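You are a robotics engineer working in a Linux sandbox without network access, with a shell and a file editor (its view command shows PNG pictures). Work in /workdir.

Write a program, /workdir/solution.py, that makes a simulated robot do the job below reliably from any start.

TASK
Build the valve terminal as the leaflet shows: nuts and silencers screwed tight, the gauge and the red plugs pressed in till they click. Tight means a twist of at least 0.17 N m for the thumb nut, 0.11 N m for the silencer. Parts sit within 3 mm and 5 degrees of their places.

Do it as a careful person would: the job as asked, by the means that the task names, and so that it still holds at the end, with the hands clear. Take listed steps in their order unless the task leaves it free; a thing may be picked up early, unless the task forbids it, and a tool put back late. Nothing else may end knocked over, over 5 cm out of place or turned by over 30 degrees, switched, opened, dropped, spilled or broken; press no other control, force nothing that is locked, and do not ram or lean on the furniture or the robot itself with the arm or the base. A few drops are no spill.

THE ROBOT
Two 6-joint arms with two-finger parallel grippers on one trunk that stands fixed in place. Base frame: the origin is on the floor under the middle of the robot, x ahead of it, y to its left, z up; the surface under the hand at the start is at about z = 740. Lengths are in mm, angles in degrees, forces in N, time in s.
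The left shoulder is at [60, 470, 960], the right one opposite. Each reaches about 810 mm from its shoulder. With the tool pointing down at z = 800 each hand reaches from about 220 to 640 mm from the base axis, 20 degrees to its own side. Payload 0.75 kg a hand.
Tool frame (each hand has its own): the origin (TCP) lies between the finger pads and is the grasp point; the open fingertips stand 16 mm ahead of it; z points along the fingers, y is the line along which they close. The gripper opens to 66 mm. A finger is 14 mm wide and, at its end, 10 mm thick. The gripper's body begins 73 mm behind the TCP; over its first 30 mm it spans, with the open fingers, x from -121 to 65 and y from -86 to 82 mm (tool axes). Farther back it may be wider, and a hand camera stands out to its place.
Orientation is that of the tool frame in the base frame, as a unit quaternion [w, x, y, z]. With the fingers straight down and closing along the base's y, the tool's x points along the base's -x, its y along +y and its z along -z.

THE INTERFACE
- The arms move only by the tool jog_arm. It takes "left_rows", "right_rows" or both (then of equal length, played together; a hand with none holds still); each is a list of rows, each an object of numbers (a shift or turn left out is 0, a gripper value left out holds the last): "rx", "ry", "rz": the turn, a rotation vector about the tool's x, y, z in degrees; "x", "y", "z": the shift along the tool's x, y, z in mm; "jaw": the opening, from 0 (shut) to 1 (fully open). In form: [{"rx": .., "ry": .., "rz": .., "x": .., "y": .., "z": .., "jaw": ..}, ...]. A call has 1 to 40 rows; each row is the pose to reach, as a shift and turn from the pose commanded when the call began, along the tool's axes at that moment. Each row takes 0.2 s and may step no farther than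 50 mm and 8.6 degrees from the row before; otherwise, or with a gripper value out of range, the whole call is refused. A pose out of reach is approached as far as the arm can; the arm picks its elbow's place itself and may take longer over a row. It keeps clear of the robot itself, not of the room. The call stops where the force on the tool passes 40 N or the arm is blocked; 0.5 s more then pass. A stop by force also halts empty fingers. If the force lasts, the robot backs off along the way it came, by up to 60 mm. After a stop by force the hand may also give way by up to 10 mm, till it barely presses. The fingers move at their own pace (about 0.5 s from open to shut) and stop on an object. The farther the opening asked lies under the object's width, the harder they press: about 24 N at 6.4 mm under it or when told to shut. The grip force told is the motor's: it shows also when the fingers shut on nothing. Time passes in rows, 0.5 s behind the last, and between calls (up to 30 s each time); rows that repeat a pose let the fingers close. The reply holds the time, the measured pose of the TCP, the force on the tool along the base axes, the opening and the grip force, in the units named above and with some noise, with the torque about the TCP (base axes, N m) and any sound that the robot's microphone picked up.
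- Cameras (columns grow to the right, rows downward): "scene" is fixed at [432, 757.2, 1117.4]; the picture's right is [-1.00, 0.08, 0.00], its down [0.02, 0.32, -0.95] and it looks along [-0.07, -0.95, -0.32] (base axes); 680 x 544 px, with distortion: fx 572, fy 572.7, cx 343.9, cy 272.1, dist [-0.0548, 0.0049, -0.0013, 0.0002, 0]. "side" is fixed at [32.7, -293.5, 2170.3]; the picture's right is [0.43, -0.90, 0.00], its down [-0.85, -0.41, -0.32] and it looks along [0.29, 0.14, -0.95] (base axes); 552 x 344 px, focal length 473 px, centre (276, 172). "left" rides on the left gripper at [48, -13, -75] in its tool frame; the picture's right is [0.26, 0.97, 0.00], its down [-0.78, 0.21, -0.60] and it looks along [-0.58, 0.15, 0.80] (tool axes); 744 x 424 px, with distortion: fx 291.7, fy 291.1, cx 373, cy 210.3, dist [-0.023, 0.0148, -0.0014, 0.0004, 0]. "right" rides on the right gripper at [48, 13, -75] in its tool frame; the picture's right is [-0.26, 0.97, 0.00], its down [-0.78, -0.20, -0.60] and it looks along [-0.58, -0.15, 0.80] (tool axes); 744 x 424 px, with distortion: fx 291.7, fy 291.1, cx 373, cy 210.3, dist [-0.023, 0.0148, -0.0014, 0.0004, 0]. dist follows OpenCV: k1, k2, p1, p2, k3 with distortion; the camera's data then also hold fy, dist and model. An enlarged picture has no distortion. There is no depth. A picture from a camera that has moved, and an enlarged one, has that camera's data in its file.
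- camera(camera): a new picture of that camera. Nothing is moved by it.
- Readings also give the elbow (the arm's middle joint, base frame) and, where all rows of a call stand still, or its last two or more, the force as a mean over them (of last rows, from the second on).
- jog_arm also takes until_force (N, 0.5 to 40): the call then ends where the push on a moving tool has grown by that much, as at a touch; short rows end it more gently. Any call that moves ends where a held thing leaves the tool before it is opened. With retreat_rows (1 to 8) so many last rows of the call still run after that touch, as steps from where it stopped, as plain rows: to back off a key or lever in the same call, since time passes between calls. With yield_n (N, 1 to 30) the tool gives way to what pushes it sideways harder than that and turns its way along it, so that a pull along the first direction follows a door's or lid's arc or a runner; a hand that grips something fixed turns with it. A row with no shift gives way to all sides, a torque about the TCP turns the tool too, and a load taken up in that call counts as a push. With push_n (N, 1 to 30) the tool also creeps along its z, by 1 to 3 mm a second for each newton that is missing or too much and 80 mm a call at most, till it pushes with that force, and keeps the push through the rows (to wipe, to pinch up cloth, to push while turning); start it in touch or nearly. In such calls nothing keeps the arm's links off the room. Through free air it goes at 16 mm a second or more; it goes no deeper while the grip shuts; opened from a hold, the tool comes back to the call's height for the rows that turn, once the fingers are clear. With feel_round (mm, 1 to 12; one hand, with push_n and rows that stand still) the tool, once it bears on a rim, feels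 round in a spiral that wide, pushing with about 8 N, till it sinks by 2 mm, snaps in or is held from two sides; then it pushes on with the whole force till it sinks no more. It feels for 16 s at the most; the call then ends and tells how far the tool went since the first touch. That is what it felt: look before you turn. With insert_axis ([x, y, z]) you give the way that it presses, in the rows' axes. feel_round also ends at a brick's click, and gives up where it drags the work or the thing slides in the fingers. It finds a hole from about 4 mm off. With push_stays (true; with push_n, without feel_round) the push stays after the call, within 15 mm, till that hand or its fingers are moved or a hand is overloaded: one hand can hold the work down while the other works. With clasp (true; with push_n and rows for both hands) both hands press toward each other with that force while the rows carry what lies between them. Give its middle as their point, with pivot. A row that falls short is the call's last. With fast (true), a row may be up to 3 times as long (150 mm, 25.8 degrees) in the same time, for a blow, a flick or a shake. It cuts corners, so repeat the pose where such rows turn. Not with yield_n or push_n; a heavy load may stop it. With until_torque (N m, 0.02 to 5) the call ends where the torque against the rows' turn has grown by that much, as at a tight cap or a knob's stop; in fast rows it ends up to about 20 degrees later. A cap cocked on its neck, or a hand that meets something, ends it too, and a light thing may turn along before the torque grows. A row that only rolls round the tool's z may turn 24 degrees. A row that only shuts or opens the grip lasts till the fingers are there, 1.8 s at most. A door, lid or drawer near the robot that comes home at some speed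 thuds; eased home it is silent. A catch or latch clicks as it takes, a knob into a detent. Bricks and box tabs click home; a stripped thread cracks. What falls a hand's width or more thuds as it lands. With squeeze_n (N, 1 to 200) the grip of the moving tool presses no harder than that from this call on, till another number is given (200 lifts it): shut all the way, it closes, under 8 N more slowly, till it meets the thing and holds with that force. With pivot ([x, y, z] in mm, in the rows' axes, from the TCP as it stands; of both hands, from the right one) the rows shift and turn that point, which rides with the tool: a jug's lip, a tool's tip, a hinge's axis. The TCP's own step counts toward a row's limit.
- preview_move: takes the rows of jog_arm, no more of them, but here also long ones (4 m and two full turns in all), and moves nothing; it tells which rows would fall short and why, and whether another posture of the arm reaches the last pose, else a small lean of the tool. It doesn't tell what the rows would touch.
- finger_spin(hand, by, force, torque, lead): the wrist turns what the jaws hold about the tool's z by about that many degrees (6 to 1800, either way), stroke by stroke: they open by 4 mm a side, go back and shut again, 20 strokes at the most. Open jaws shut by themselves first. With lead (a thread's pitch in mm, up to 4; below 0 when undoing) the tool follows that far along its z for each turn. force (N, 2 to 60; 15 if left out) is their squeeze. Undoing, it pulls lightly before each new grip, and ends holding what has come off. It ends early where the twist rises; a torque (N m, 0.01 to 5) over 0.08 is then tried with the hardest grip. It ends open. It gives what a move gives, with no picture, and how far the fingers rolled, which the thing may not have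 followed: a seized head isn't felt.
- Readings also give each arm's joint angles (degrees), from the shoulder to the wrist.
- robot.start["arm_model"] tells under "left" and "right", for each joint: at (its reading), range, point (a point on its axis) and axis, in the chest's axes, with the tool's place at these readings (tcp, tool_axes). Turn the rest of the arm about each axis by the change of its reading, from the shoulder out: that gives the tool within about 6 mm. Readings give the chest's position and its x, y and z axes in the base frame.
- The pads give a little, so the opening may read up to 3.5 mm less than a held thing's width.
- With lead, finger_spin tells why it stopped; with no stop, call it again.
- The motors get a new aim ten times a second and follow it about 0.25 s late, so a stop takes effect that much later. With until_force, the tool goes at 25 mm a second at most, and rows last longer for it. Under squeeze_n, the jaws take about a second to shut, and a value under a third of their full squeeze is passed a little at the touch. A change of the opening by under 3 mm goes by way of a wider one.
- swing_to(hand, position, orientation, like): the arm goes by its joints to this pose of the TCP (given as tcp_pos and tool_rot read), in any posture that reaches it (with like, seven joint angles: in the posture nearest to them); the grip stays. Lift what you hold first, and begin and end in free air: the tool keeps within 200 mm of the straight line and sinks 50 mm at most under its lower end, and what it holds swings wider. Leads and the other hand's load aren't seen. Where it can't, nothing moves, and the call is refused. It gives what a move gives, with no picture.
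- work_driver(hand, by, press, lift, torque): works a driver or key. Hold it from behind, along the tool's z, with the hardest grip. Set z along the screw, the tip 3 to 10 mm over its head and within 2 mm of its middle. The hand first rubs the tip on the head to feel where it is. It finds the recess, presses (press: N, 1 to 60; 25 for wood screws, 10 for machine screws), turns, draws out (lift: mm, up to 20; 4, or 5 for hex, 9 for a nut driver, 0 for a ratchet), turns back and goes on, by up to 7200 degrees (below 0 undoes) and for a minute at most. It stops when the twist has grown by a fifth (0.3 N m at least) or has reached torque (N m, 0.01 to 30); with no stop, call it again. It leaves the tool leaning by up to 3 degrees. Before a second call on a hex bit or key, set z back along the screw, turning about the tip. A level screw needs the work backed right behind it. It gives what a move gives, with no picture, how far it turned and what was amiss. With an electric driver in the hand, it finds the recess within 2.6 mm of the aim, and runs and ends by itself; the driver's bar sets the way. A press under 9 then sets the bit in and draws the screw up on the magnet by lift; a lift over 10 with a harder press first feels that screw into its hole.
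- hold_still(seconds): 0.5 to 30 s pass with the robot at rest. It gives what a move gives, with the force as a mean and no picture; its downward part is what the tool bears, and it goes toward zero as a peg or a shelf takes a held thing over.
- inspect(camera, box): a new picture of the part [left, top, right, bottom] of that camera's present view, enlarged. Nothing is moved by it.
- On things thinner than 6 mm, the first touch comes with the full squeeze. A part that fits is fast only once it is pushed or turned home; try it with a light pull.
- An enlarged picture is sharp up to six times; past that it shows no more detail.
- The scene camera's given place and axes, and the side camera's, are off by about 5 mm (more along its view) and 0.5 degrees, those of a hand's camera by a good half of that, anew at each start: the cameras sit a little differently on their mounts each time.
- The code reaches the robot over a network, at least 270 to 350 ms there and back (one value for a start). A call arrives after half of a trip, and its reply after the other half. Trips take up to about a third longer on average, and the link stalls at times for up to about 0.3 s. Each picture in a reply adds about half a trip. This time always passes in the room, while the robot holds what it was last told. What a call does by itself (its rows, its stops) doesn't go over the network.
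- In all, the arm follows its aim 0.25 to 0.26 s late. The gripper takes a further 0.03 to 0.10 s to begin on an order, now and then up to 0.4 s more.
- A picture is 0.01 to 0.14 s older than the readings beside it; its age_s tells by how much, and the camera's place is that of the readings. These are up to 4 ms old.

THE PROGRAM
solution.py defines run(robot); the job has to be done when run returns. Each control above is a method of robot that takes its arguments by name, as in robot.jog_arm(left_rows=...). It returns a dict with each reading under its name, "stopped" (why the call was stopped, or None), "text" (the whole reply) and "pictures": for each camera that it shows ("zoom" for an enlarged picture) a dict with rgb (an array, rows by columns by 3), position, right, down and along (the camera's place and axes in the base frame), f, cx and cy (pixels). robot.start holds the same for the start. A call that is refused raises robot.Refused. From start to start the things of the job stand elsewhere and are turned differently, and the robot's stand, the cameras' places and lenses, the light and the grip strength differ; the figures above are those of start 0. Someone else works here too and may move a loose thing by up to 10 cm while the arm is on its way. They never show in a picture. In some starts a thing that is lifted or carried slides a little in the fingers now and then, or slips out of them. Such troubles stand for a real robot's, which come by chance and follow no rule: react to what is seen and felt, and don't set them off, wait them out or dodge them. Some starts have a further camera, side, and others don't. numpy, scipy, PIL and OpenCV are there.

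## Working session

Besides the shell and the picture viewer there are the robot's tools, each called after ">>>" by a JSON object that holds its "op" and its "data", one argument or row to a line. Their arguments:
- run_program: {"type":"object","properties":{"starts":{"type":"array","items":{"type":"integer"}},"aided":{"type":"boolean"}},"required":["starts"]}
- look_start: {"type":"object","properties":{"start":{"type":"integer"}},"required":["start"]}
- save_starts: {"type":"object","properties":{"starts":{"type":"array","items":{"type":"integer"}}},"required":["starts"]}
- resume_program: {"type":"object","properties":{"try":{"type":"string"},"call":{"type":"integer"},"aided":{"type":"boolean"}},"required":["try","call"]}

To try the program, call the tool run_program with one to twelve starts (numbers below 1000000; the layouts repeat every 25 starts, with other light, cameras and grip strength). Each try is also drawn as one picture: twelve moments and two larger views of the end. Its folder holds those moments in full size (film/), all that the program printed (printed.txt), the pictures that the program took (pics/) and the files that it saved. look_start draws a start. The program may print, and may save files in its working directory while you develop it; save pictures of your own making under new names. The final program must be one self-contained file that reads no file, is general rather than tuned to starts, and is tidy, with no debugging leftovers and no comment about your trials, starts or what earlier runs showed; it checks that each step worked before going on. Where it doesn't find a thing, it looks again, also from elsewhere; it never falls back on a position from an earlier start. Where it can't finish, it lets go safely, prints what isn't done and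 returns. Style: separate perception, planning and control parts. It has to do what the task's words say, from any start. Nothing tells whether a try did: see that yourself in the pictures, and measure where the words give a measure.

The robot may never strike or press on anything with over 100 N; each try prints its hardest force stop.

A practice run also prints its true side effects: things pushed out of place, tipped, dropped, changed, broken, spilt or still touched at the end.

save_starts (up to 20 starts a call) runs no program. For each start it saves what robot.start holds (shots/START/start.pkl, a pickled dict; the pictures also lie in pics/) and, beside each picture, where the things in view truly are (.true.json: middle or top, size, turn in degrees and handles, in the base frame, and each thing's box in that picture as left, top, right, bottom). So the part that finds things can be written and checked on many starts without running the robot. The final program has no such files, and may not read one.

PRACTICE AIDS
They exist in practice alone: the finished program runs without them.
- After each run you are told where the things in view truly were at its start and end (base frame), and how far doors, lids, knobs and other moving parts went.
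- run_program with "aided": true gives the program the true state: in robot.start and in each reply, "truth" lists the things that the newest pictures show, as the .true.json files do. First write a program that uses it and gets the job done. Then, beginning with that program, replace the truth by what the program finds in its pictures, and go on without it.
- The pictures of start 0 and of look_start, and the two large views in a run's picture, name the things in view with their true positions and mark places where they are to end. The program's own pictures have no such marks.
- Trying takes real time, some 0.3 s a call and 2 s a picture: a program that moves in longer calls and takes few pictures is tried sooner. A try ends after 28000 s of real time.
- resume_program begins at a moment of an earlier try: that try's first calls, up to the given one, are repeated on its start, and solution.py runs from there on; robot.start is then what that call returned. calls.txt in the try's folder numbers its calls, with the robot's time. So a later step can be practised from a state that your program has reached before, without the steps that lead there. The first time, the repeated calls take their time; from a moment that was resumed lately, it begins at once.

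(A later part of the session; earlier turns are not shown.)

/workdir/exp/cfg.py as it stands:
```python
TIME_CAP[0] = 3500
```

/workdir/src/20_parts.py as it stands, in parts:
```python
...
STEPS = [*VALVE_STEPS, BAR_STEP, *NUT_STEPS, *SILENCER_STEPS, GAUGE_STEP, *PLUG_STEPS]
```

```bash
cd /workdir; cat src/60*.py src/35*.py src/37*.py
```

```text
# ======================================================================================
# Control: one arm, whose joints rest short of their aim by their friction
# ======================================================================================

class Trouble(Exception):
    """Something did not go as planned."""


def quaternion(rotation):
    x, y, z, w = Rotation.from_matrix(rotation).as_quat()
    return [float(w), float(x), float(y), float(z)]


class Arm:
    """`aim` is what the joints were last told, `joints` what they read, and `tool` is where the hand truly is.

    `way` is the direction in which each joint last moved, and `heard` gathers the sounds picked up."""

    RUN_UP = np.array([0.4, 0.7, 0.8, 0.8, 0.8, 0.8])
    STIFFNESS = np.array([1.5, 4.6, 4.0, 0.25, 0.65, 0.25])
    MOST_SHOULDER = 69.8
    LIGHT_PUSH = 1.5
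    REFUSED = "refused"
    CENTRE = np.zeros(3)

    def __init__(self, robot, hand, calibration):
        self.robot, self.hand, self.calibration = robot, hand, calibration
        self.linkage = calibration.linkages[hand]
        self.heard = ""
        self.free_twists = [0.07] * 3
        self._read(robot.start)
        self.aim = self.joints
        self.way = np.ones(6)

    def _read(self, reply):
        coarse = np.delete(reply[self.hand + "_joint angles"], 2)
        fine = self.linkage.backward(read_pose(reply, self.hand), coarse)
        self.joints = coarse if np.abs(fine - coarse).max() > 1 else fine
        self.opening = reply[self.hand + "_gripper_width"]
        self.is_squeezing = reply[self.hand + "_finger_force"] > 5
        self.torque = np.array(reply[self.hand + "_wrist_torque"])
        self.heard += str(reply.get("heard") or "")

    @property
    def tool(self):
        return self.calibration.tool(self.hand, self.joints)

    def joints_for(self, tools):
        return self.calibration.joints_for(self.hand, tools)

    @property
    def roll(self):
        """The wrist's reading, counted in the way that tightens a screw."""
        return self.joints[5] * self.linkage.sense[5]

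    def roll_for(self, tool):
        return self.joints_for(tool)[5] * self.linkage.sense[5]

    @property
    def twist(self):
        """The torque against tightening, the wrist's own friction included."""
        return -self.torque @ self.tool[:3, 2]

    @property
    def friction(self):
        """The twist that shows when the wrist rolls against nothing."""
        return float(np.clip(np.median(self.free_twists), 0.04, 0.15))

    @property
    def has_clicked(self):
        """Whether a part has been heard to snap in, and not to pop out since."""
        return self.heard.rfind("snap") > self.heard.rfind("pop")

    def _lag(self, way, joints):
        """How far beyond their aim joints rest that have been rising (way 1) or falling (-1), or on average (0)."""
        reach = self.linkage.reach(joints)
        rising = np.array([-0.15, 0.002 * (reach - 330), -0.08, -0.22, -0.15, -0.2])
        falling = np.array([0.17, 0.0055 * reach, 0.8, 0.18, 0.28, 0.2])
        return (rising * (1 + way) + falling * (1 - way)) / 2

    def _within_range(self, aim):
        return np.clip(aim, [-170, -100, 16, -170, 5, -172], [170, self.MOST_SHOULDER, 172, 170, 124, 172])

    def jog(self, rows, **options):
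        """Returns why the move was stopped or refused, if it was."""
        try:
            reply = self.robot.jog_arm(**{self.hand + "_rows": rows}, **options)
        except self.robot.Refused:
            return self.REFUSED
        self._read(reply)
        return reply["stopped"]

    def _settle(self, stopped, aim):
        """Takes note of the aim with which a move ended; one that was stopped or fell short is a trouble."""
        self.aim = aim
        if stopped or np.abs(self.joints - aim).max() > 8:
            self.aim = self.joints
            self._swing_to(self.resting_aim(self.joints))
            raise Trouble(f"the {self.hand} arm did not get where it should ({stopped or 'it fell short'})")

    def _swing_to(self, aim):
        """Returns why the move was stopped or refused, if it was."""
        tool = self.linkage.forward(aim)
        try:
            reply = self.robot.swing_to(hand=self.hand, position=tool[:3, 3].tolist(),
                                        orientation=quaternion(tool[:3, :3]), like=np.insert(aim, 2, 0).tolist())
        except self.robot.Refused:
            return self.REFUSED
        self._read(reply)
        self.aim = self.joints if reply["stopped"] else aim
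        return reply["stopped"]

    def play(self, aims, opening=None):
        """Sends joint aims as rows, with more rows between those that lie far apart."""
        steps, last = [], self.aim
        for aim in map(self._within_range, aims):
            tools = [self.linkage.forward(joints) for joints in np.linspace(last, aim, 5)]
            change = 4 * np.max([np.abs(pose_twist(inverse(a) @ b)) for a, b in itertools.pairwise(tools)], axis=0)
            count = int(max(np.linalg.norm(change[:3]) / 44, np.linalg.norm(change[3:]) / 7.7,
                            np.abs(aim - last).max() / 8)) + 1
            steps += list(np.linspace(last, aim, count + 1)[1:])
            last = aim
        for first in range(0, len(steps), 40):
            back = inverse(self.linkage.forward(self.aim))
            rows = [dict(zip(("x", "y", "z", "rx", "ry", "rz"), pose_twist(back @ self.linkage.forward(aim)).tolist()))
                    for aim in steps[first:first + 40]]
            if opening is not None:
                rows[0]["jaw"] = float(np.clip(opening / FULL_OPENING, 0, 1))
            self._settle(self.jog(rows), steps[first:first + 40][-1])

    def swing(self, aim):
        """Aims at these joint angles by the robot's own means, which is more exact than rows and makes the aim known."""
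        aim = self._within_range(aim)
        stopped = self._swing_to(aim)
        if stopped == self.REFUSED:
            self.play([aim] * 2)
        else:
            self._settle(stopped, aim)

    def follow(self, path, opening=None):
        """Follows joint angles, each joint's aim leading it by its lag."""
        aims, turning_point = [], self.joints
        for joints in path:
            self.way = np.where((joints - turning_point) * self.way < -0.15, -self.way, self.way)
            turning_point = np.where((joints - turning_point) * self.way > 0, joints, turning_point)
            aims.append(joints - self._lag(self.way, joints))
        self.play(aims + aims[-1:], opening)

    def go_straight(self, tool, step=9.0):
        begin = self.tool
        change = pose_twist(inverse(begin) @ tool)
        count = int(max(np.linalg.norm(change[:3]) / step, np.linalg.norm(change[3:]) / 5)) + 1
        self.follow([self.joints_for(begin @ twist_pose(change * share)) for share in np.linspace(0, 1, count + 1)[1:]])

    def travel(self, tools, goal, opening=None):
        """Goes straight up to the first pose, along them all and straight down to the goal."""
        if tools[0, 2, 3] > self.tool[2, 3] + 4:
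            self.go_straight(tools[0])
        self.follow(self.joints_for(tools[1:]), opening)
        if tools[-1, 2, 3] > goal[2, 3] + 2:
            self.go_straight(goal)

    def _jacobian(self, tip):
        """How one degree of each joint shifts the tip (a point in the tool's frame) and turns the tool."""
        twists = self.linkage.twists(self.joints + self.calibration.offsets(self.hand))
        return adjoint(pose(-apply(self.tool, tip))) @ twists

    def arrive(self, tool, tip=CENTRE):
        """Comes to the pose with a short run-up that leaves all joints ready to go on downward.

        Waist and forearm are left ready for opposite sides, so that `steer` can go either way."""
        goal = self.joints_for(tool)
        way = np.where(self.joints_for(raised(tool, -10)) - goal < -0.05, -1.0, 1.0)
        shifts = self._jacobian(tip)[:3]
        way[:3] = -way[3] * np.sign(shifts[:, 0] @ shifts[:, 3]), 1, 1
        self.swing(goal - way * self.RUN_UP - self._lag(-way, goal))
        self.swing(goal - self._lag(way, goal))
        self.way = way
        note("arrive", self.miss(tool, tip), self.joints - goal, self.joints - self.aim)

    def miss(self, tool, tip=CENTRE):
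        """The shift of the tip and the turn that would bring the hand to the pose, in the base frame."""
        now = self.tool
        return np.r_[apply(tool, tip) - apply(now, tip), turn_vector(tool[:3, :3] @ now[:3, :3].T)]

    def height_over(self, tool, tip=CENTRE):
        return -self.miss(tool, tip)[2]

    def aside_of(self, tool, tip=CENTRE):
        return np.hypot(*self.miss(tool, tip)[:2])

    def steer(self, tool, tip, lever):
        """Steps toward a near pose without turning any joint back. An error of yaw counts as at `lever` mm."""
        weights = np.array([1, 1, 0.4, 0.5, 0.5, np.radians(max(lever, 15))])
        steps = nnls(weights[:, None] * self._jacobian(tip) * self.way, weights * self.miss(tool, tip))[0]
        self.swing(self.aim + steps * self.way)
        note("steer", self.miss(tool, tip))

    def descend(self, tool, tip=CENTRE, lever=20.0, to=0.0, give=3.0):
        """Steers down till the tip is `to` mm above its place in that pose, or till something holds it back by `give`
        mm. Returns the height that is left."""
        height, held_back = self.height_over(tool, tip), 0.0
        for _ in range(20):
            if height < to + 0.5 or held_back > give:
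                break
            wanted = max(to, height - np.clip(0.55 * (height - to), 2.2, 12))
            self.steer(raised(tool, wanted), tip, lever)
            step, height = height - wanted, self.height_over(tool, tip)
            held_back = np.clip(held_back + height - wanted, -4, np.inf if height - wanted > 0.5 * step else 0)
        return height

    def resting_aim(self, joints):
        """The aim at which the arm stays at these joint angles and presses on nothing."""
        return joints - self._lag(0, joints)

    def relax(self):
        self.swing(self.resting_aim(self.joints))

    def lean(self):
        """Gets the arm ready to sink, pressing down lightly and to no side."""
        aim = self.joints - self._lag(np.eye(6)[1], self.joints)
        self.swing(aim - np.degrees(self._jacobian(self.CENTRE)[2]) / 1000 * self.LIGHT_PUSH / self.STIFFNESS)

    def grip(self, opening):
        self.play([self.aim] * 2, opening)

    def swivel(self, axis, angle):
        """Turns the hand about the z axis of that frame, keeping whatever push it has."""
        tools = axis @ yawed(np.linspace(0, angle, int(abs(angle) / 7) + 2)) @ inverse(axis) @ self.tool
        self.play(self.joints_for(tools) + self.aim - self.joints)

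    def _rolled_aim(self, by):
        return self.aim + np.eye(6)[5] * by * self.linkage.sense[5]

    def spin(self, by, pace, until_torque=None):
        """Rolls the hand by `pace` degrees a row; returns whether the torque stopped it."""
        rows = [{"rz": float(angle)} for angle in np.linspace(0, by, int(abs(by) / pace) + 2)[1:]]
        stopped = self.jog(rows, **({"until_torque": until_torque} if until_torque else {}))
        resisted = "torque grew" in str(stopped)
        if resisted:
            self._swing_to(self.resting_aim(self.joints))
        else:
            self._settle(stopped, self._rolled_aim(by))
            if by > 0:
                self.free_twists.append(self.twist)
        return resisted

    def wrench(self, by):
        """Rolls the hand a little further, and returns the twist that it then puts on what it holds."""
        self.swing(self._rolled_aim(by))
        return self.twist - self.friction

    def feel_in(self, force):
        """Lets the robot feel round for a hole, push the part in and stay on it; returns whether it felt it go in."""
        downward = -self.linkage.forward(self.joints)[2, :3]
        stopped = self.jog([{}] * 3, push_n=force, feel_round=4, insert_axis=downward.tolist())
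        self.aim = self.joints
        self.lean()
        return "sank" in str(stopped)


# ======================================================================================
# Perception: finding loose things in wide pictures
# ======================================================================================

PALETTE = np.array([MAT, ALUMINIUM, GREY, DARK, BLACK, WHITE, BLUE, GREEN, ORANGE, RED, BRASS, OLIVE, BRONZE], float)
SHADES = np.array([(0.62, 1.45), (0.25, 1.3), (0.28, 1.3), (0.25, 1.7), (0.2, 2.0), (0.4, 1.2)] + 7 * [(0.33, 1.3)])
WORST_MISFIT = 90
UNKNOWN = -1


def palette_indices(colours):
    return np.linalg.norm(np.asarray(colours, float)[..., None, :] - PALETTE, axis=-1).argmin(-1)


def colour_misfits(rgb):
    """How badly each colour of the palette explains each pixel, in any shade that the light may give it."""
    rgb = cv2.GaussianBlur(rgb.astype(np.float32), (0, 0), 0.6)
    power = np.sum(rgb ** 2, 2)
    misfits = []
    for colour, shades in zip(PALETTE.astype(np.float32), SHADES.astype(np.float32)):
        along, strength = rgb @ colour, colour @ colour
        shade = np.clip(along / strength, *shades)
        doubt = 3 + 0.017 * np.sqrt(power) + 0.17 * shade * max(0, np.linalg.norm(colour - colour.mean()) - 20)
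        misfits.append(np.clip(10 * (power - 2 * shade * along + shade ** 2 * strength) / doubt ** 2, 0, WORST_MISFIT))
    return np.array(misfits).astype(np.uint8)


class View:
    """A wide picture, with what each pixel should show of the things that are known so far."""

    def __init__(self, picture, camera):
        self.picture, self.camera, self.eye = picture, camera, camera[:3, 3]
        self.misfits = colour_misfits(picture.rgb)
        self.depth = np.full(picture.rgb.shape[:2], np.inf, np.float32)
        self.expected = np.full(picture.rgb.shape[:2], UNKNOWN, np.int8)
        self._background = None

    def add(self, body, colours_known=True):
        seen = Body(body.shape, inverse(self.camera) @ body.frame)
        corners, size = apply(seen.frame, body.shape.corners), self.picture.size
        outline = self.picture.project(corners) if corners[:, 2].min() > 1 else np.array([0 * size, size])
        (left, top), (right, bottom) = (np.clip([outline.min(0), outline.max(0) + 2], 0, size) // 2).astype(int)
        if right <= left or bottom <= top or corners[:, 2].max() < 1:
            return
        hits = cast_rays([seen], self.picture.rays(2 * grid(range(top, bottom), range(left, right))[:, ::-1] + 0.5))
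        colours = palette_indices(body.shape.colours)[hits.solid] if colours_known else np.full(len(hits.solid), UNKNOWN)
        depth, colours = (values.reshape(bottom - top, -1).repeat(2, 0).repeat(2, 1) for values in (hits.depth, colours))
        window = np.s_[2 * top:2 * bottom, 2 * left:2 * right]
        nearer = depth < self.depth[window]
        self.depth[window][nearer], self.expected[window][nearer] = depth[nearer], colours[nearer]
        self._background = None
< truncated lines 315-326 >
...[0, -1]] = self._background[:, [0, -1]] = -1
        return self._background

    def gains(self, x, y, z, colours):
        """For points in the camera's frame: how much better these colours would explain them, and which of them show."""
        picture = self.picture
        scale = np.float32(picture.f) / np.maximum(z, 1)
        u, v = (np.clip(values * scale + np.float32(centre + 0.5), 0, size - 1).astype(np.int32)
                for values, centre, size in zip((x, y), picture.centre, picture.size))
        pixel = v * picture.size[0] + u
        shown = (z < self.depth.take(pixel) + 6) & (self.background.take(pixel) >= 0)
        return (self.background.take(pixel) - self.misfits.take(pixel + colours * self.depth.size)) * shown, shown

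    def shows(self, points):
        return self.gains(*apply(inverse(self.camera), points).T, 0)[1]

    def evidence(self, points, colours, shifts):
        """For each shift: how much better points of these colours would explain the picture, and how many show."""
        rotation = self.camera[:3, :3]
        gain, shown = self.gains(*(((points - self.eye) @ rotation).T[:, None].astype(np.float32)
                                   + (shifts @ rotation).T[..., None].astype(np.float32)), colours)
        return gain.sum(-1) / WORST_MISFIT, shown.sum(-1)

    def blobs(self, shape):
        """Directions from the eye toward the patches in this shape's colour that nothing known explains."""
        mask = self.misfits[palette_indices(shape.colours[0])] < 0.35 * WORST_MISFIT
        mask &= self.background > 0.6 * WORST_MISFIT
        _, _, stats, middles = cv2.connectedComponentsWithStats(mask.astype(np.uint8))
        u, v = middles[1:].round().astype(int).T
        area = stats[1:, 4] * (np.minimum(self.depth[v, u], 600) / self.picture.f) ** 2
        chosen = (area > 45) & (area < 2500 + 8 * shape.radius ** 2) & (stats[1:, 4] > 14)
        return self.picture.rays(middles[1:][chosen]) @ self.camera[:3, :3].T


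@functools.cache
def surface_points(shape, direction, step):
    """Points of the shape that show along a direction, `step` mm apart across it, and their colours."""
    along = unit(np.array(direction))
    across = turn_between(Z, along)[:, :2].T
    reach = 1.1 * np.abs((shape.corners - shape.middle) @ across.T).max(0)
    rays = 400 * along + grid(span(reach[0], step), span(reach[1], step)) @ across
    eye = shape.middle - 400 * along
    depth, solid, _ = shape.cast(eye, rays)
    hit = solid >= 0
    return eye + rays[hit] * depth[hit, None], palette_indices(shape.colours)[solid[hit]]


@dataclass
class Match:
    """A pose of a thing; `score` is the area (mm²) of the pictures that it explains, `quality` the share."""
    frame: np.ndarray
    score: float
    quality: float


def best_match(views, shape, frames, shifts, step):
    """The best of these poses of the shape, each tried at all of the level shifts."""
    best = Match(frames[0], -np.inf, 0.0)
    for frame in frames:
        gain, shown, whole = np.zeros(len(shifts)), np.zeros(len(shifts)), 1
        for view in views:
            direction = np.round(5 * unit(shape.middle - (view.eye - frame[:3, 3]) @ frame[:3, :3]))
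            points, colours = surface_points(shape, tuple(direction), step)
            more = view.evidence(apply(frame, points), colours, shifts)
            gain, shown, whole = gain + more[0], shown + more[1], max(whole, len(points))
        index = gain.argmax()
        if gain[index] * step ** 2 > best.score:
            best = Match(moved(frame, shifts[index]), gain[index] * step ** 2, gain[index] / max(shown[index], whole))
    return best


def refined(views, shape, match, yaws, reach, step):
    """The best pose near a match."""
    middle = apply(match.frame, shape.middle)
    frames = [pose(middle) @ yawed(yaw) @ moved(match.frame, -middle) for yaw in yaws]
    return best_match(views, shape, frames, grid(span(reach, reach / 3), span(reach, reach / 3), [0]), step)


def clearest(views, point, count):
    """The views that show the most round this point, from the nearest."""
    around = point + grid(span(16, 8), span(16, 8), [0])
    merits = np.array([view.shows(around).mean() ** 2 / np.linalg.norm(point - view.eye) for view in views])
    return [views[index] for index in np.argsort(-merits)[:count] if merits[index] > 0]


def match_at_rest(views, kind, rest, eye, ray, level):
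    """The best pose of a part that rests that way on the level, with its first solid on the ray."""
    shape, on_end = kind.shape, kind.is_round and abs(rest[2, 2]) > 0.9
    turn_step, step = (6, 3.0) if kind is BAR else (20, max(1.8, shape.radius / 11))
    frames = [yawed(yaw) @ rest for yaw in ([0] if on_end else range(0, 180 if kind is BAR else 360, turn_step))]
    keys = [apply(frame, shape.centres[0]) for frame in frames]
    frames = [moved(frame, eye + ray * (level + key[2] - eye[2]) / ray[2] - key) for frame, key in zip(frames, keys)]
    match = best_match(views, shape, frames, grid(span(8, 4), span(8, 4), [0]), step)
    for scale in (1.0, 0.5):
        if kind is BAR:
            match = best_match(views, shape, [match.frame], np.outer(span(90, 5), match.frame[:3, 1]), step)
        match = refined(views, shape, match, [0] if on_end else scale * span(turn_step / 2, turn_step / 4), 5 * scale, step)
    return match


def match_at_blob(views, kind, eye, ray, level):
    """The pose at rest on that level in which a part of this kind best explains a patch of its colour.

    Standing upright is favoured, and tried again where another rest does better."""
    matches = []
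    views = clearest(views, eye + ray * (level + 15 - eye[2]) / ray[2], 3)
    for rest in kind.rests():
        matches.append(match_at_rest(views, kind, rest, eye, ray, level))
        if matches[-1].quality > (0.72 if kind.is_round else 0.5):
            break
    best = max(matches, key=lambda match: match.score)
    if best is matches[0]:
        return best
    again = match_at_rest(views, kind, kind.rests()[0], apply(best.frame, kind.shape.centres[0]), -Z, level)
    standing = max(matches[0], again, key=lambda match: match.score)
    return standing if 1.25 * standing.score > best.score else best


def still_shows(views, shape, frame):
    """Whether the views show the shape in that pose, within a few mm."""
    views = clearest(views, apply(frame, shape.middle), 3)
    return refined(views, shape, Match(frame, 0, 0), [0], 6, 2.0).quality > 0.45


def find_parts(views, kind, count, levels_under, mirages):
    """Poses of at most `count` parts of this kind, which then count as known in the views.

    `levels_under(eye, ray)` gives the heights of the faces on which a thing seen that way may rest.
    `mirages` are places where a closer look has shown no such part; what seems to lie there is taken last."""
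    def trust(match):
        middle = apply(match.frame, kind.shape.middle)
        return match.quality * 0.2 ** sum(np.linalg.norm(middle - mirage) < 20 for mirage in mirages)

    blobs = [(view.eye, ray) for view in views for ray in view.blobs(kind.shape) if ray[2] < -0.1]
    blobs.sort(key=lambda blob: unit(blob[1])[2])
    matches, tried = [], []
    for eye, ray in blobs:
        if sum(trust(match) > 0.55 for match in matches) >= 2 * count:
            break
        if any(np.linalg.norm(np.cross(unit(ray), point - eye)) < reach for point, reach in tried):
            continue
        for level in levels_under(eye, ray):
            match = match_at_blob(views, kind, eye, ray, level)
            tried.append((eye + ray * (level + 15 - eye[2]) / ray[2], 8))
            if match.quality > 0.3:
                matches.append(match)
            if match.quality > 0.5:
                tried.append((apply(match.frame, kind.shape.centres[0]), kind.shape.radii[0] * 0.8))
    found = []
    while matches and len(found) < count:
        match = matches.pop(int(np.argmax([match.score * trust(match) for match in matches])))
        middle = apply(match.frame, kind.shape.middle)
        again = best_match(clearest(views, middle, 5), kind.shape, [match.frame], np.zeros((1, 3)), 2.0)
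        note('match', kind.name, middle, match.frame[2, :3], heading(match.frame[:, 0]), match.score, match.quality, again.quality)
        if again.quality > 0.3:
            found.append(match.frame)
            for view in views:
                view.add(Body(kind.shape, match.frame))
    return found


def bar_slide(picture, frame, others):
    """How far a bar whose long edges fit must slide along itself to cover the brass that the picture shows."""
    half = int(BAR.shape.corners[:, 1].max())
    seen = apply(frame, grid((-5.5, 5.5), span(half + 70, 1), [10]))
    pixels = picture.project(seen)
    shown = picture.shows(pixels, 2) & (seen[:, 2] > 15) & (cast_rays(others, picture.rays(pixels)).depth > seen[:, 2] - 8)
    bright, reddish, bluish = picture.colours_at(pixels[None], 1)[0].T
    is_brass = (bluish < -0.22 * bright) & (np.abs(reddish - 0.15 * bright) < 0.25 * bright)
    votes = (shown * np.where(is_brass, 1, -1)).reshape(2, -1).sum(0)
    slides = span(70, 1)
    return slides[np.argmax(np.convolve(votes, np.ones(2 * half + 1), "valid") - 0.3 * np.abs(slides))]


def find_leaflet(views, station):
    """The leaflet's pose; it stands somewhere behind the manifold and faces the robot."""
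    behind = station @ pose((370, -60, -MANIFOLD_HEIGHT))
    match = best_match(views, LEAFLET, [behind @ yawed(yaw) for yaw in span(36, 9)],
                       grid(span(140, 20), span(300, 30), [0]), 25)
    for scale in (1.0, 0.5, 0.2):
        match = refined(views, LEAFLET, match, scale * span(6, 2), 24 * scale, 12)
    note('leaflet', match.frame[:3, 3], heading(match.frame[:, 0]), match.quality)
    return match.frame if match.quality > 0.15 else None


# ======================================================================================
# Perception: how a part lies that may have tumbled any way
# ======================================================================================

DIRECTIONS = spiral(500)


@functools.cache
def looks_of(shape, count):
    """For each of the directions about so many points that show, their colours and the area of each."""
    step = 2 * np.sqrt(np.mean([len(surface_points(shape, tuple(along), 2.0)[0]) for along in spiral(12)]) / count)
    looks = [np.c_[surface_points(shape, tuple(along), step)] for along in DIRECTIONS]
    table = np.zeros((len(looks), max(map(len, looks)), 5), np.float32)
    for row, look in zip(table, looks):
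        row[:len(look), :4], row[:len(look), 4] = look, step ** 2
    return table[..., :3].copy(), table[..., 3].astype(np.int32), table[..., 4].copy()


def areas_explained(views, shape, frames, count):
    """The area of the views that the shape explains in each pose, judged by so many points, and the area that shows."""
    points, colours, areas = looks_of(shape, count)
    totals = np.zeros((2, len(frames)))
    for view in views:
        seen = (inverse(view.camera) @ frames).astype(np.float32)
        side = np.argmax((apply(seen, shape.middle[None]) @ seen[:, :3, :3])[:, 0] @ DIRECTIONS.T, axis=1)
        placed = seen[:, :3, :3] @ np.swapaxes(points[side], 1, 2) + seen[:, :3, 3:]
        totals += np.sum(view.gains(*np.swapaxes(placed, 0, 1), colours[side]) * areas[side], axis=2)
    return totals[0] / WORST_MISFIT, totals[1]


class PoseSearch:
    """Tries many poses of a part round a guess, and shakes the best ones less and less for as long as they improve."""

    ROUNDS = ((5.0, 16, 50), (4.0, 16, 50), (3.0, 24, 150), (2.2, 24, 150), (1.6, 40, 150), (1.2, 60, 400), (0.7, 60, 400))

    def __init__(self, views, kind, guess):
        self.views, self.kind, self.shape, self.guess = views, kind, kind.shape, guess
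        self.random = np.random.default_rng(0)

    def _scores(self, frames, count):
        sunk = TABLE_TOP - 1 - self.shape.lowest(frames)
        return areas_explained(self.views, self.shape, frames, count)[0] * np.clip(1 - 0.03 * sunk, 0, 1)

    def _scattered(self, rotations):
        """Poses with these rotations round the guess, most of them on its level and some higher up."""
        count, shape = len(rotations), self.shape
        middles = apply(self.guess, shape.middle) + self.random.normal(0, 10, (count, 3))
        frames = pose(middles, rotations) @ pose(-shape.middle)
        heights = (self.random.random(count) < 0.3) * self.random.exponential(8, count)
        return raised(frames, shape.lowest(self.guess) - shape.lowest(frames) + heights)

    def _shaken(self, frames, size, axes):
        """The poses shifted, and turned about these axes, by about that many mm."""
        shifts, turns = self.random.normal(0, size, (2, len(frames), 3))
        rotations = Rotation.from_rotvec(turns * axes / min(self.shape.radius, 60)).as_matrix() @ frames[:, :3, :3]
        return pose(apply(frames, self.shape.middle[None])[:, 0] + 0.6 * shifts, rotations) @ pose(-self.shape.middle)

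    def _best_apart(self, frames, scores, count):
        """The best poses that are all turned differently."""
        frames = frames[np.argsort(-scores)]
        axes = unit(frames[:, :3, 2 * self.kind.is_round:3].reshape(len(frames), -1))
        is_left, chosen = np.ones(len(frames), bool), []
        while is_left.any() and len(chosen) < count:
            chosen.append(is_left.argmax())
            is_left &= axes @ axes[chosen[-1]] < (0.985 if count > 12 else 0.95)
        return frames[chosen]

    def _climb(self, frames, axes, count):
        """So many good poses that grow out of these."""
        scores = self._scores(frames, self.ROUNDS[0][2])
        for size, tries, points in self.ROUNDS:
            frames = self._best_apart(frames, scores, int(count * (1 + 2 * size ** 2)))
            frames = np.r_[frames, self._shaken(np.tile(frames, (tries, 1, 1)), size, axes)].reshape(tries + 1, -1, 4, 4)
            scores = self._scores(frames.reshape(-1, 4, 4), points).reshape(tries + 1, -1)
            frames, scores = frames[scores.argmax(0), np.arange(frames.shape[1])], scores.max(0)
        return self._best_apart(frames, scores, count)

    def matches(self):
        """The poses that the views leave open: the best ones of each rest, and of a part that is propped up anyhow."""
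        found = [self._climb(self._scattered(about(Z, self.random.uniform(0, 360, 1500)) @ rest[:3, :3]), Z, 2)
                 for rest in self.kind.rests()]
        anyhow = np.r_[self._scattered(Rotation.random(6000, self.random).as_matrix()), np.concatenate(found),
                       self._shaken(np.tile(self.guess, (2000, 1, 1)), 8, 1)]
        frames = np.concatenate(found + [self._climb(anyhow, 1, 4)])
        scores, shown = areas_explained(self.views, self.shape, frames, 400)
        return [Match(frame, score, score / max(area, 1)) for frame, score, area in zip(frames, scores, shown)
                if score > max(0.85 * scores.max(), 0)]
```

```bash
cd /workdir; for r in runs/027* runs/028*; do n=$(grep -c Trouble $r/printed.txt); [ $n -gt 0 ] && { echo "== $r"; grep -E "TROUBLE" $r/notes.txt | cut -c1-170 | head -6; }; done
```

```text
== runs/027_start69
[566 965] TROUBLE the thumb nut on the right stud the thumb nut can't be grasped where it lies
[585 1017] TROUBLE the thumb nut on the right stud the thumb nut can't be grasped where it lies
[604 1074] TROUBLE the thumb nut on the right stud the thumb nut can't be grasped where it lies
[637 1157] TROUBLE the thumb nut on the right stud the fingers did not shut on the thumb nut as they should
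== runs/027_start73
[149 319] TROUBLE the blue valve on place 4 the left fingers met something on their way down
[180 412] TROUBLE the blue valve on place 4 the left fingers met something on their way down
[211 511] TROUBLE the blue valve on place 4 the left fingers met something on their way down
[242 608] TROUBLE the blue valve on place 4 the left fingers met something on their way down
[273 707] TROUBLE the blue valve on place 4 the left fingers met something on their way down
[304 798] TROUBLE the blue valve on place 4 the left fingers met something on their way down
== runs/027_start83
[58 176] TROUBLE the blue valve on place 1 the left arm did not get where it should (stopped in row 8 (left hand): the held thing left the tool; the commanded pose is now
[140 344] TROUBLE the green valve on place 2 the left arm did not get where it should (stopped in row 8 (left hand): the held thing left the tool; the commanded pose is n
[208 491] TROUBLE the blue valve on place 4 the blue valve can't be grasped where it lies
[227 542] TROUBLE the blue valve on place 4 the blue valve can't be grasped where it lies
[246 620] TROUBLE the blue valve on place 4 the blue valve can't be grasped where it lies
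[265 697] TROUBLE the blue valve on place 4 the blue valve can't be grasped where it lies
== runs/027_start87
[268 495] TROUBLE the orange valve on place 5 the left arm did not get where it should (stopped in row 8 (left hand): the held thing left the tool; the commanded pose is 
[554 985] TROUBLE the clamp bar over the studs the clamp bar is not where it was
[647 1192] TROUBLE the clamp bar over the studs the right arm did not get where it should (stopped in row 1 (right hand): the held thing left the tool; the commanded pose
[843 1476] TROUBLE the clamp bar over the studs the clamp bar over the studs does not sit right
[872 1522] TROUBLE the clamp bar over the studs the fingers did not shut on the clamp bar as they should
[888 1542] TROUBLE the clamp bar over the studs the fingers did not shut on the clamp bar as they should
== runs/027_start88
[1188 2187] TROUBLE the red plug in the far port of the blanked place the red plug in the far port of the blanked place does not sit right
[1265 2342] TROUBLE the red plug in the near port of the blanked place the fingers did not shut on the red plug as they should
== runs/027_start89
[960 1799] TROUBLE the gauge in its port the gauge is not where it was
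[980 1864] TROUBLE the gauge in its port the gauge can't be grasped where it lies
[999 1924] TROUBLE the gauge in its port the gauge can't be grasped where it lies
[1018 1983] TROUBLE the gauge in its port the gauge can't be grasped where it lies
[1037 2042] TROUBLE the gauge in its port the gauge can't be grasped where it lies
[1056 2101] TROUBLE the gauge in its port the gauge can't be grasped where it lies
== runs/028_start102
[200 417] TROUBLE the blue valve on place 4 the left arm did not get where it should (stopped in row 8 (left hand): the held thing left the tool; the commanded pose is no
[1229 2224] TROUBLE the silencer in the near exhaust the right arm did not get where it should (stopped (right hand): the held thing left the tool; the commanded pose is 
== runs/028_start109
[901 1702] TROUBLE the gauge in its port the gauge is not where it was
[924 1795] TROUBLE the gauge in its port the gauge is not where it was
[961 1923] TROUBLE the gauge in its port the fingers did not shut on the gauge as they should
[985 2007] TROUBLE the gauge in its port the gauge is not where it was
[1008 2098] TROUBLE the gauge in its port the gauge is not where it was
[1045 2227] TROUBLE the gauge in its port the fingers did not shut on the gauge as they should
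== runs/028_start110
[1348 2475] TROUBLE the red plug in the near port of the blanked place the right fingers met something on their way down
[1382 2564] TROUBLE the red plug in the near port of the blanked place the right fingers met something on their way down
[1418 2656] TROUBLE the red plug in the near port of the blanked place the right arm did not get where it should (stopped (right hand): the force on the tool passed its l
== runs/028_start116
[58 180] TROUBLE the blue valve on place 1 the left arm did not get where it should (stopped in row 8 (left hand): the held thing left the tool; the commanded pose is now
[83 266] TROUBLE the blue valve on place 1 the blue valve is not where it was
[105 360] TROUBLE the blue valve on place 1 the blue valve is not where it was
[128 460] TROUBLE the blue valve on place 1 the blue valve is not where it was
[150 556] TROUBLE the blue valve on place 1 the blue valve is not where it was
[172 650] TROUBLE the blue valve on place 1 the blue valve is not where it was
== runs/028_start121
[403 763] TROUBLE the clamp bar over the studs the right arm did not get where it should (stopped in row 8 (right hand): the held thing left the tool; the commanded pose 
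== runs/028_start123
[420 776] TROUBLE the clamp bar over the studs the fingers did not shut on the clamp bar as they should
[479 930] TROUBLE the clamp bar over the studs the clamp bar can't be grasped where it lies
[501 996] TROUBLE the clamp bar over the studs the clamp bar can't be grasped where it lies
[523 1065] TROUBLE the clamp bar over the studs the clamp bar can't be grasped where it lies
[545 1133] TROUBLE the clamp bar over the studs the clamp bar can't be grasped where it lies
[567 1200] TROUBLE the clamp bar over the studs the clamp bar can't be grasped where it lies
```

```bash
cd /workdir
./mk exp/cfg.py
```

```text
(no output)
```

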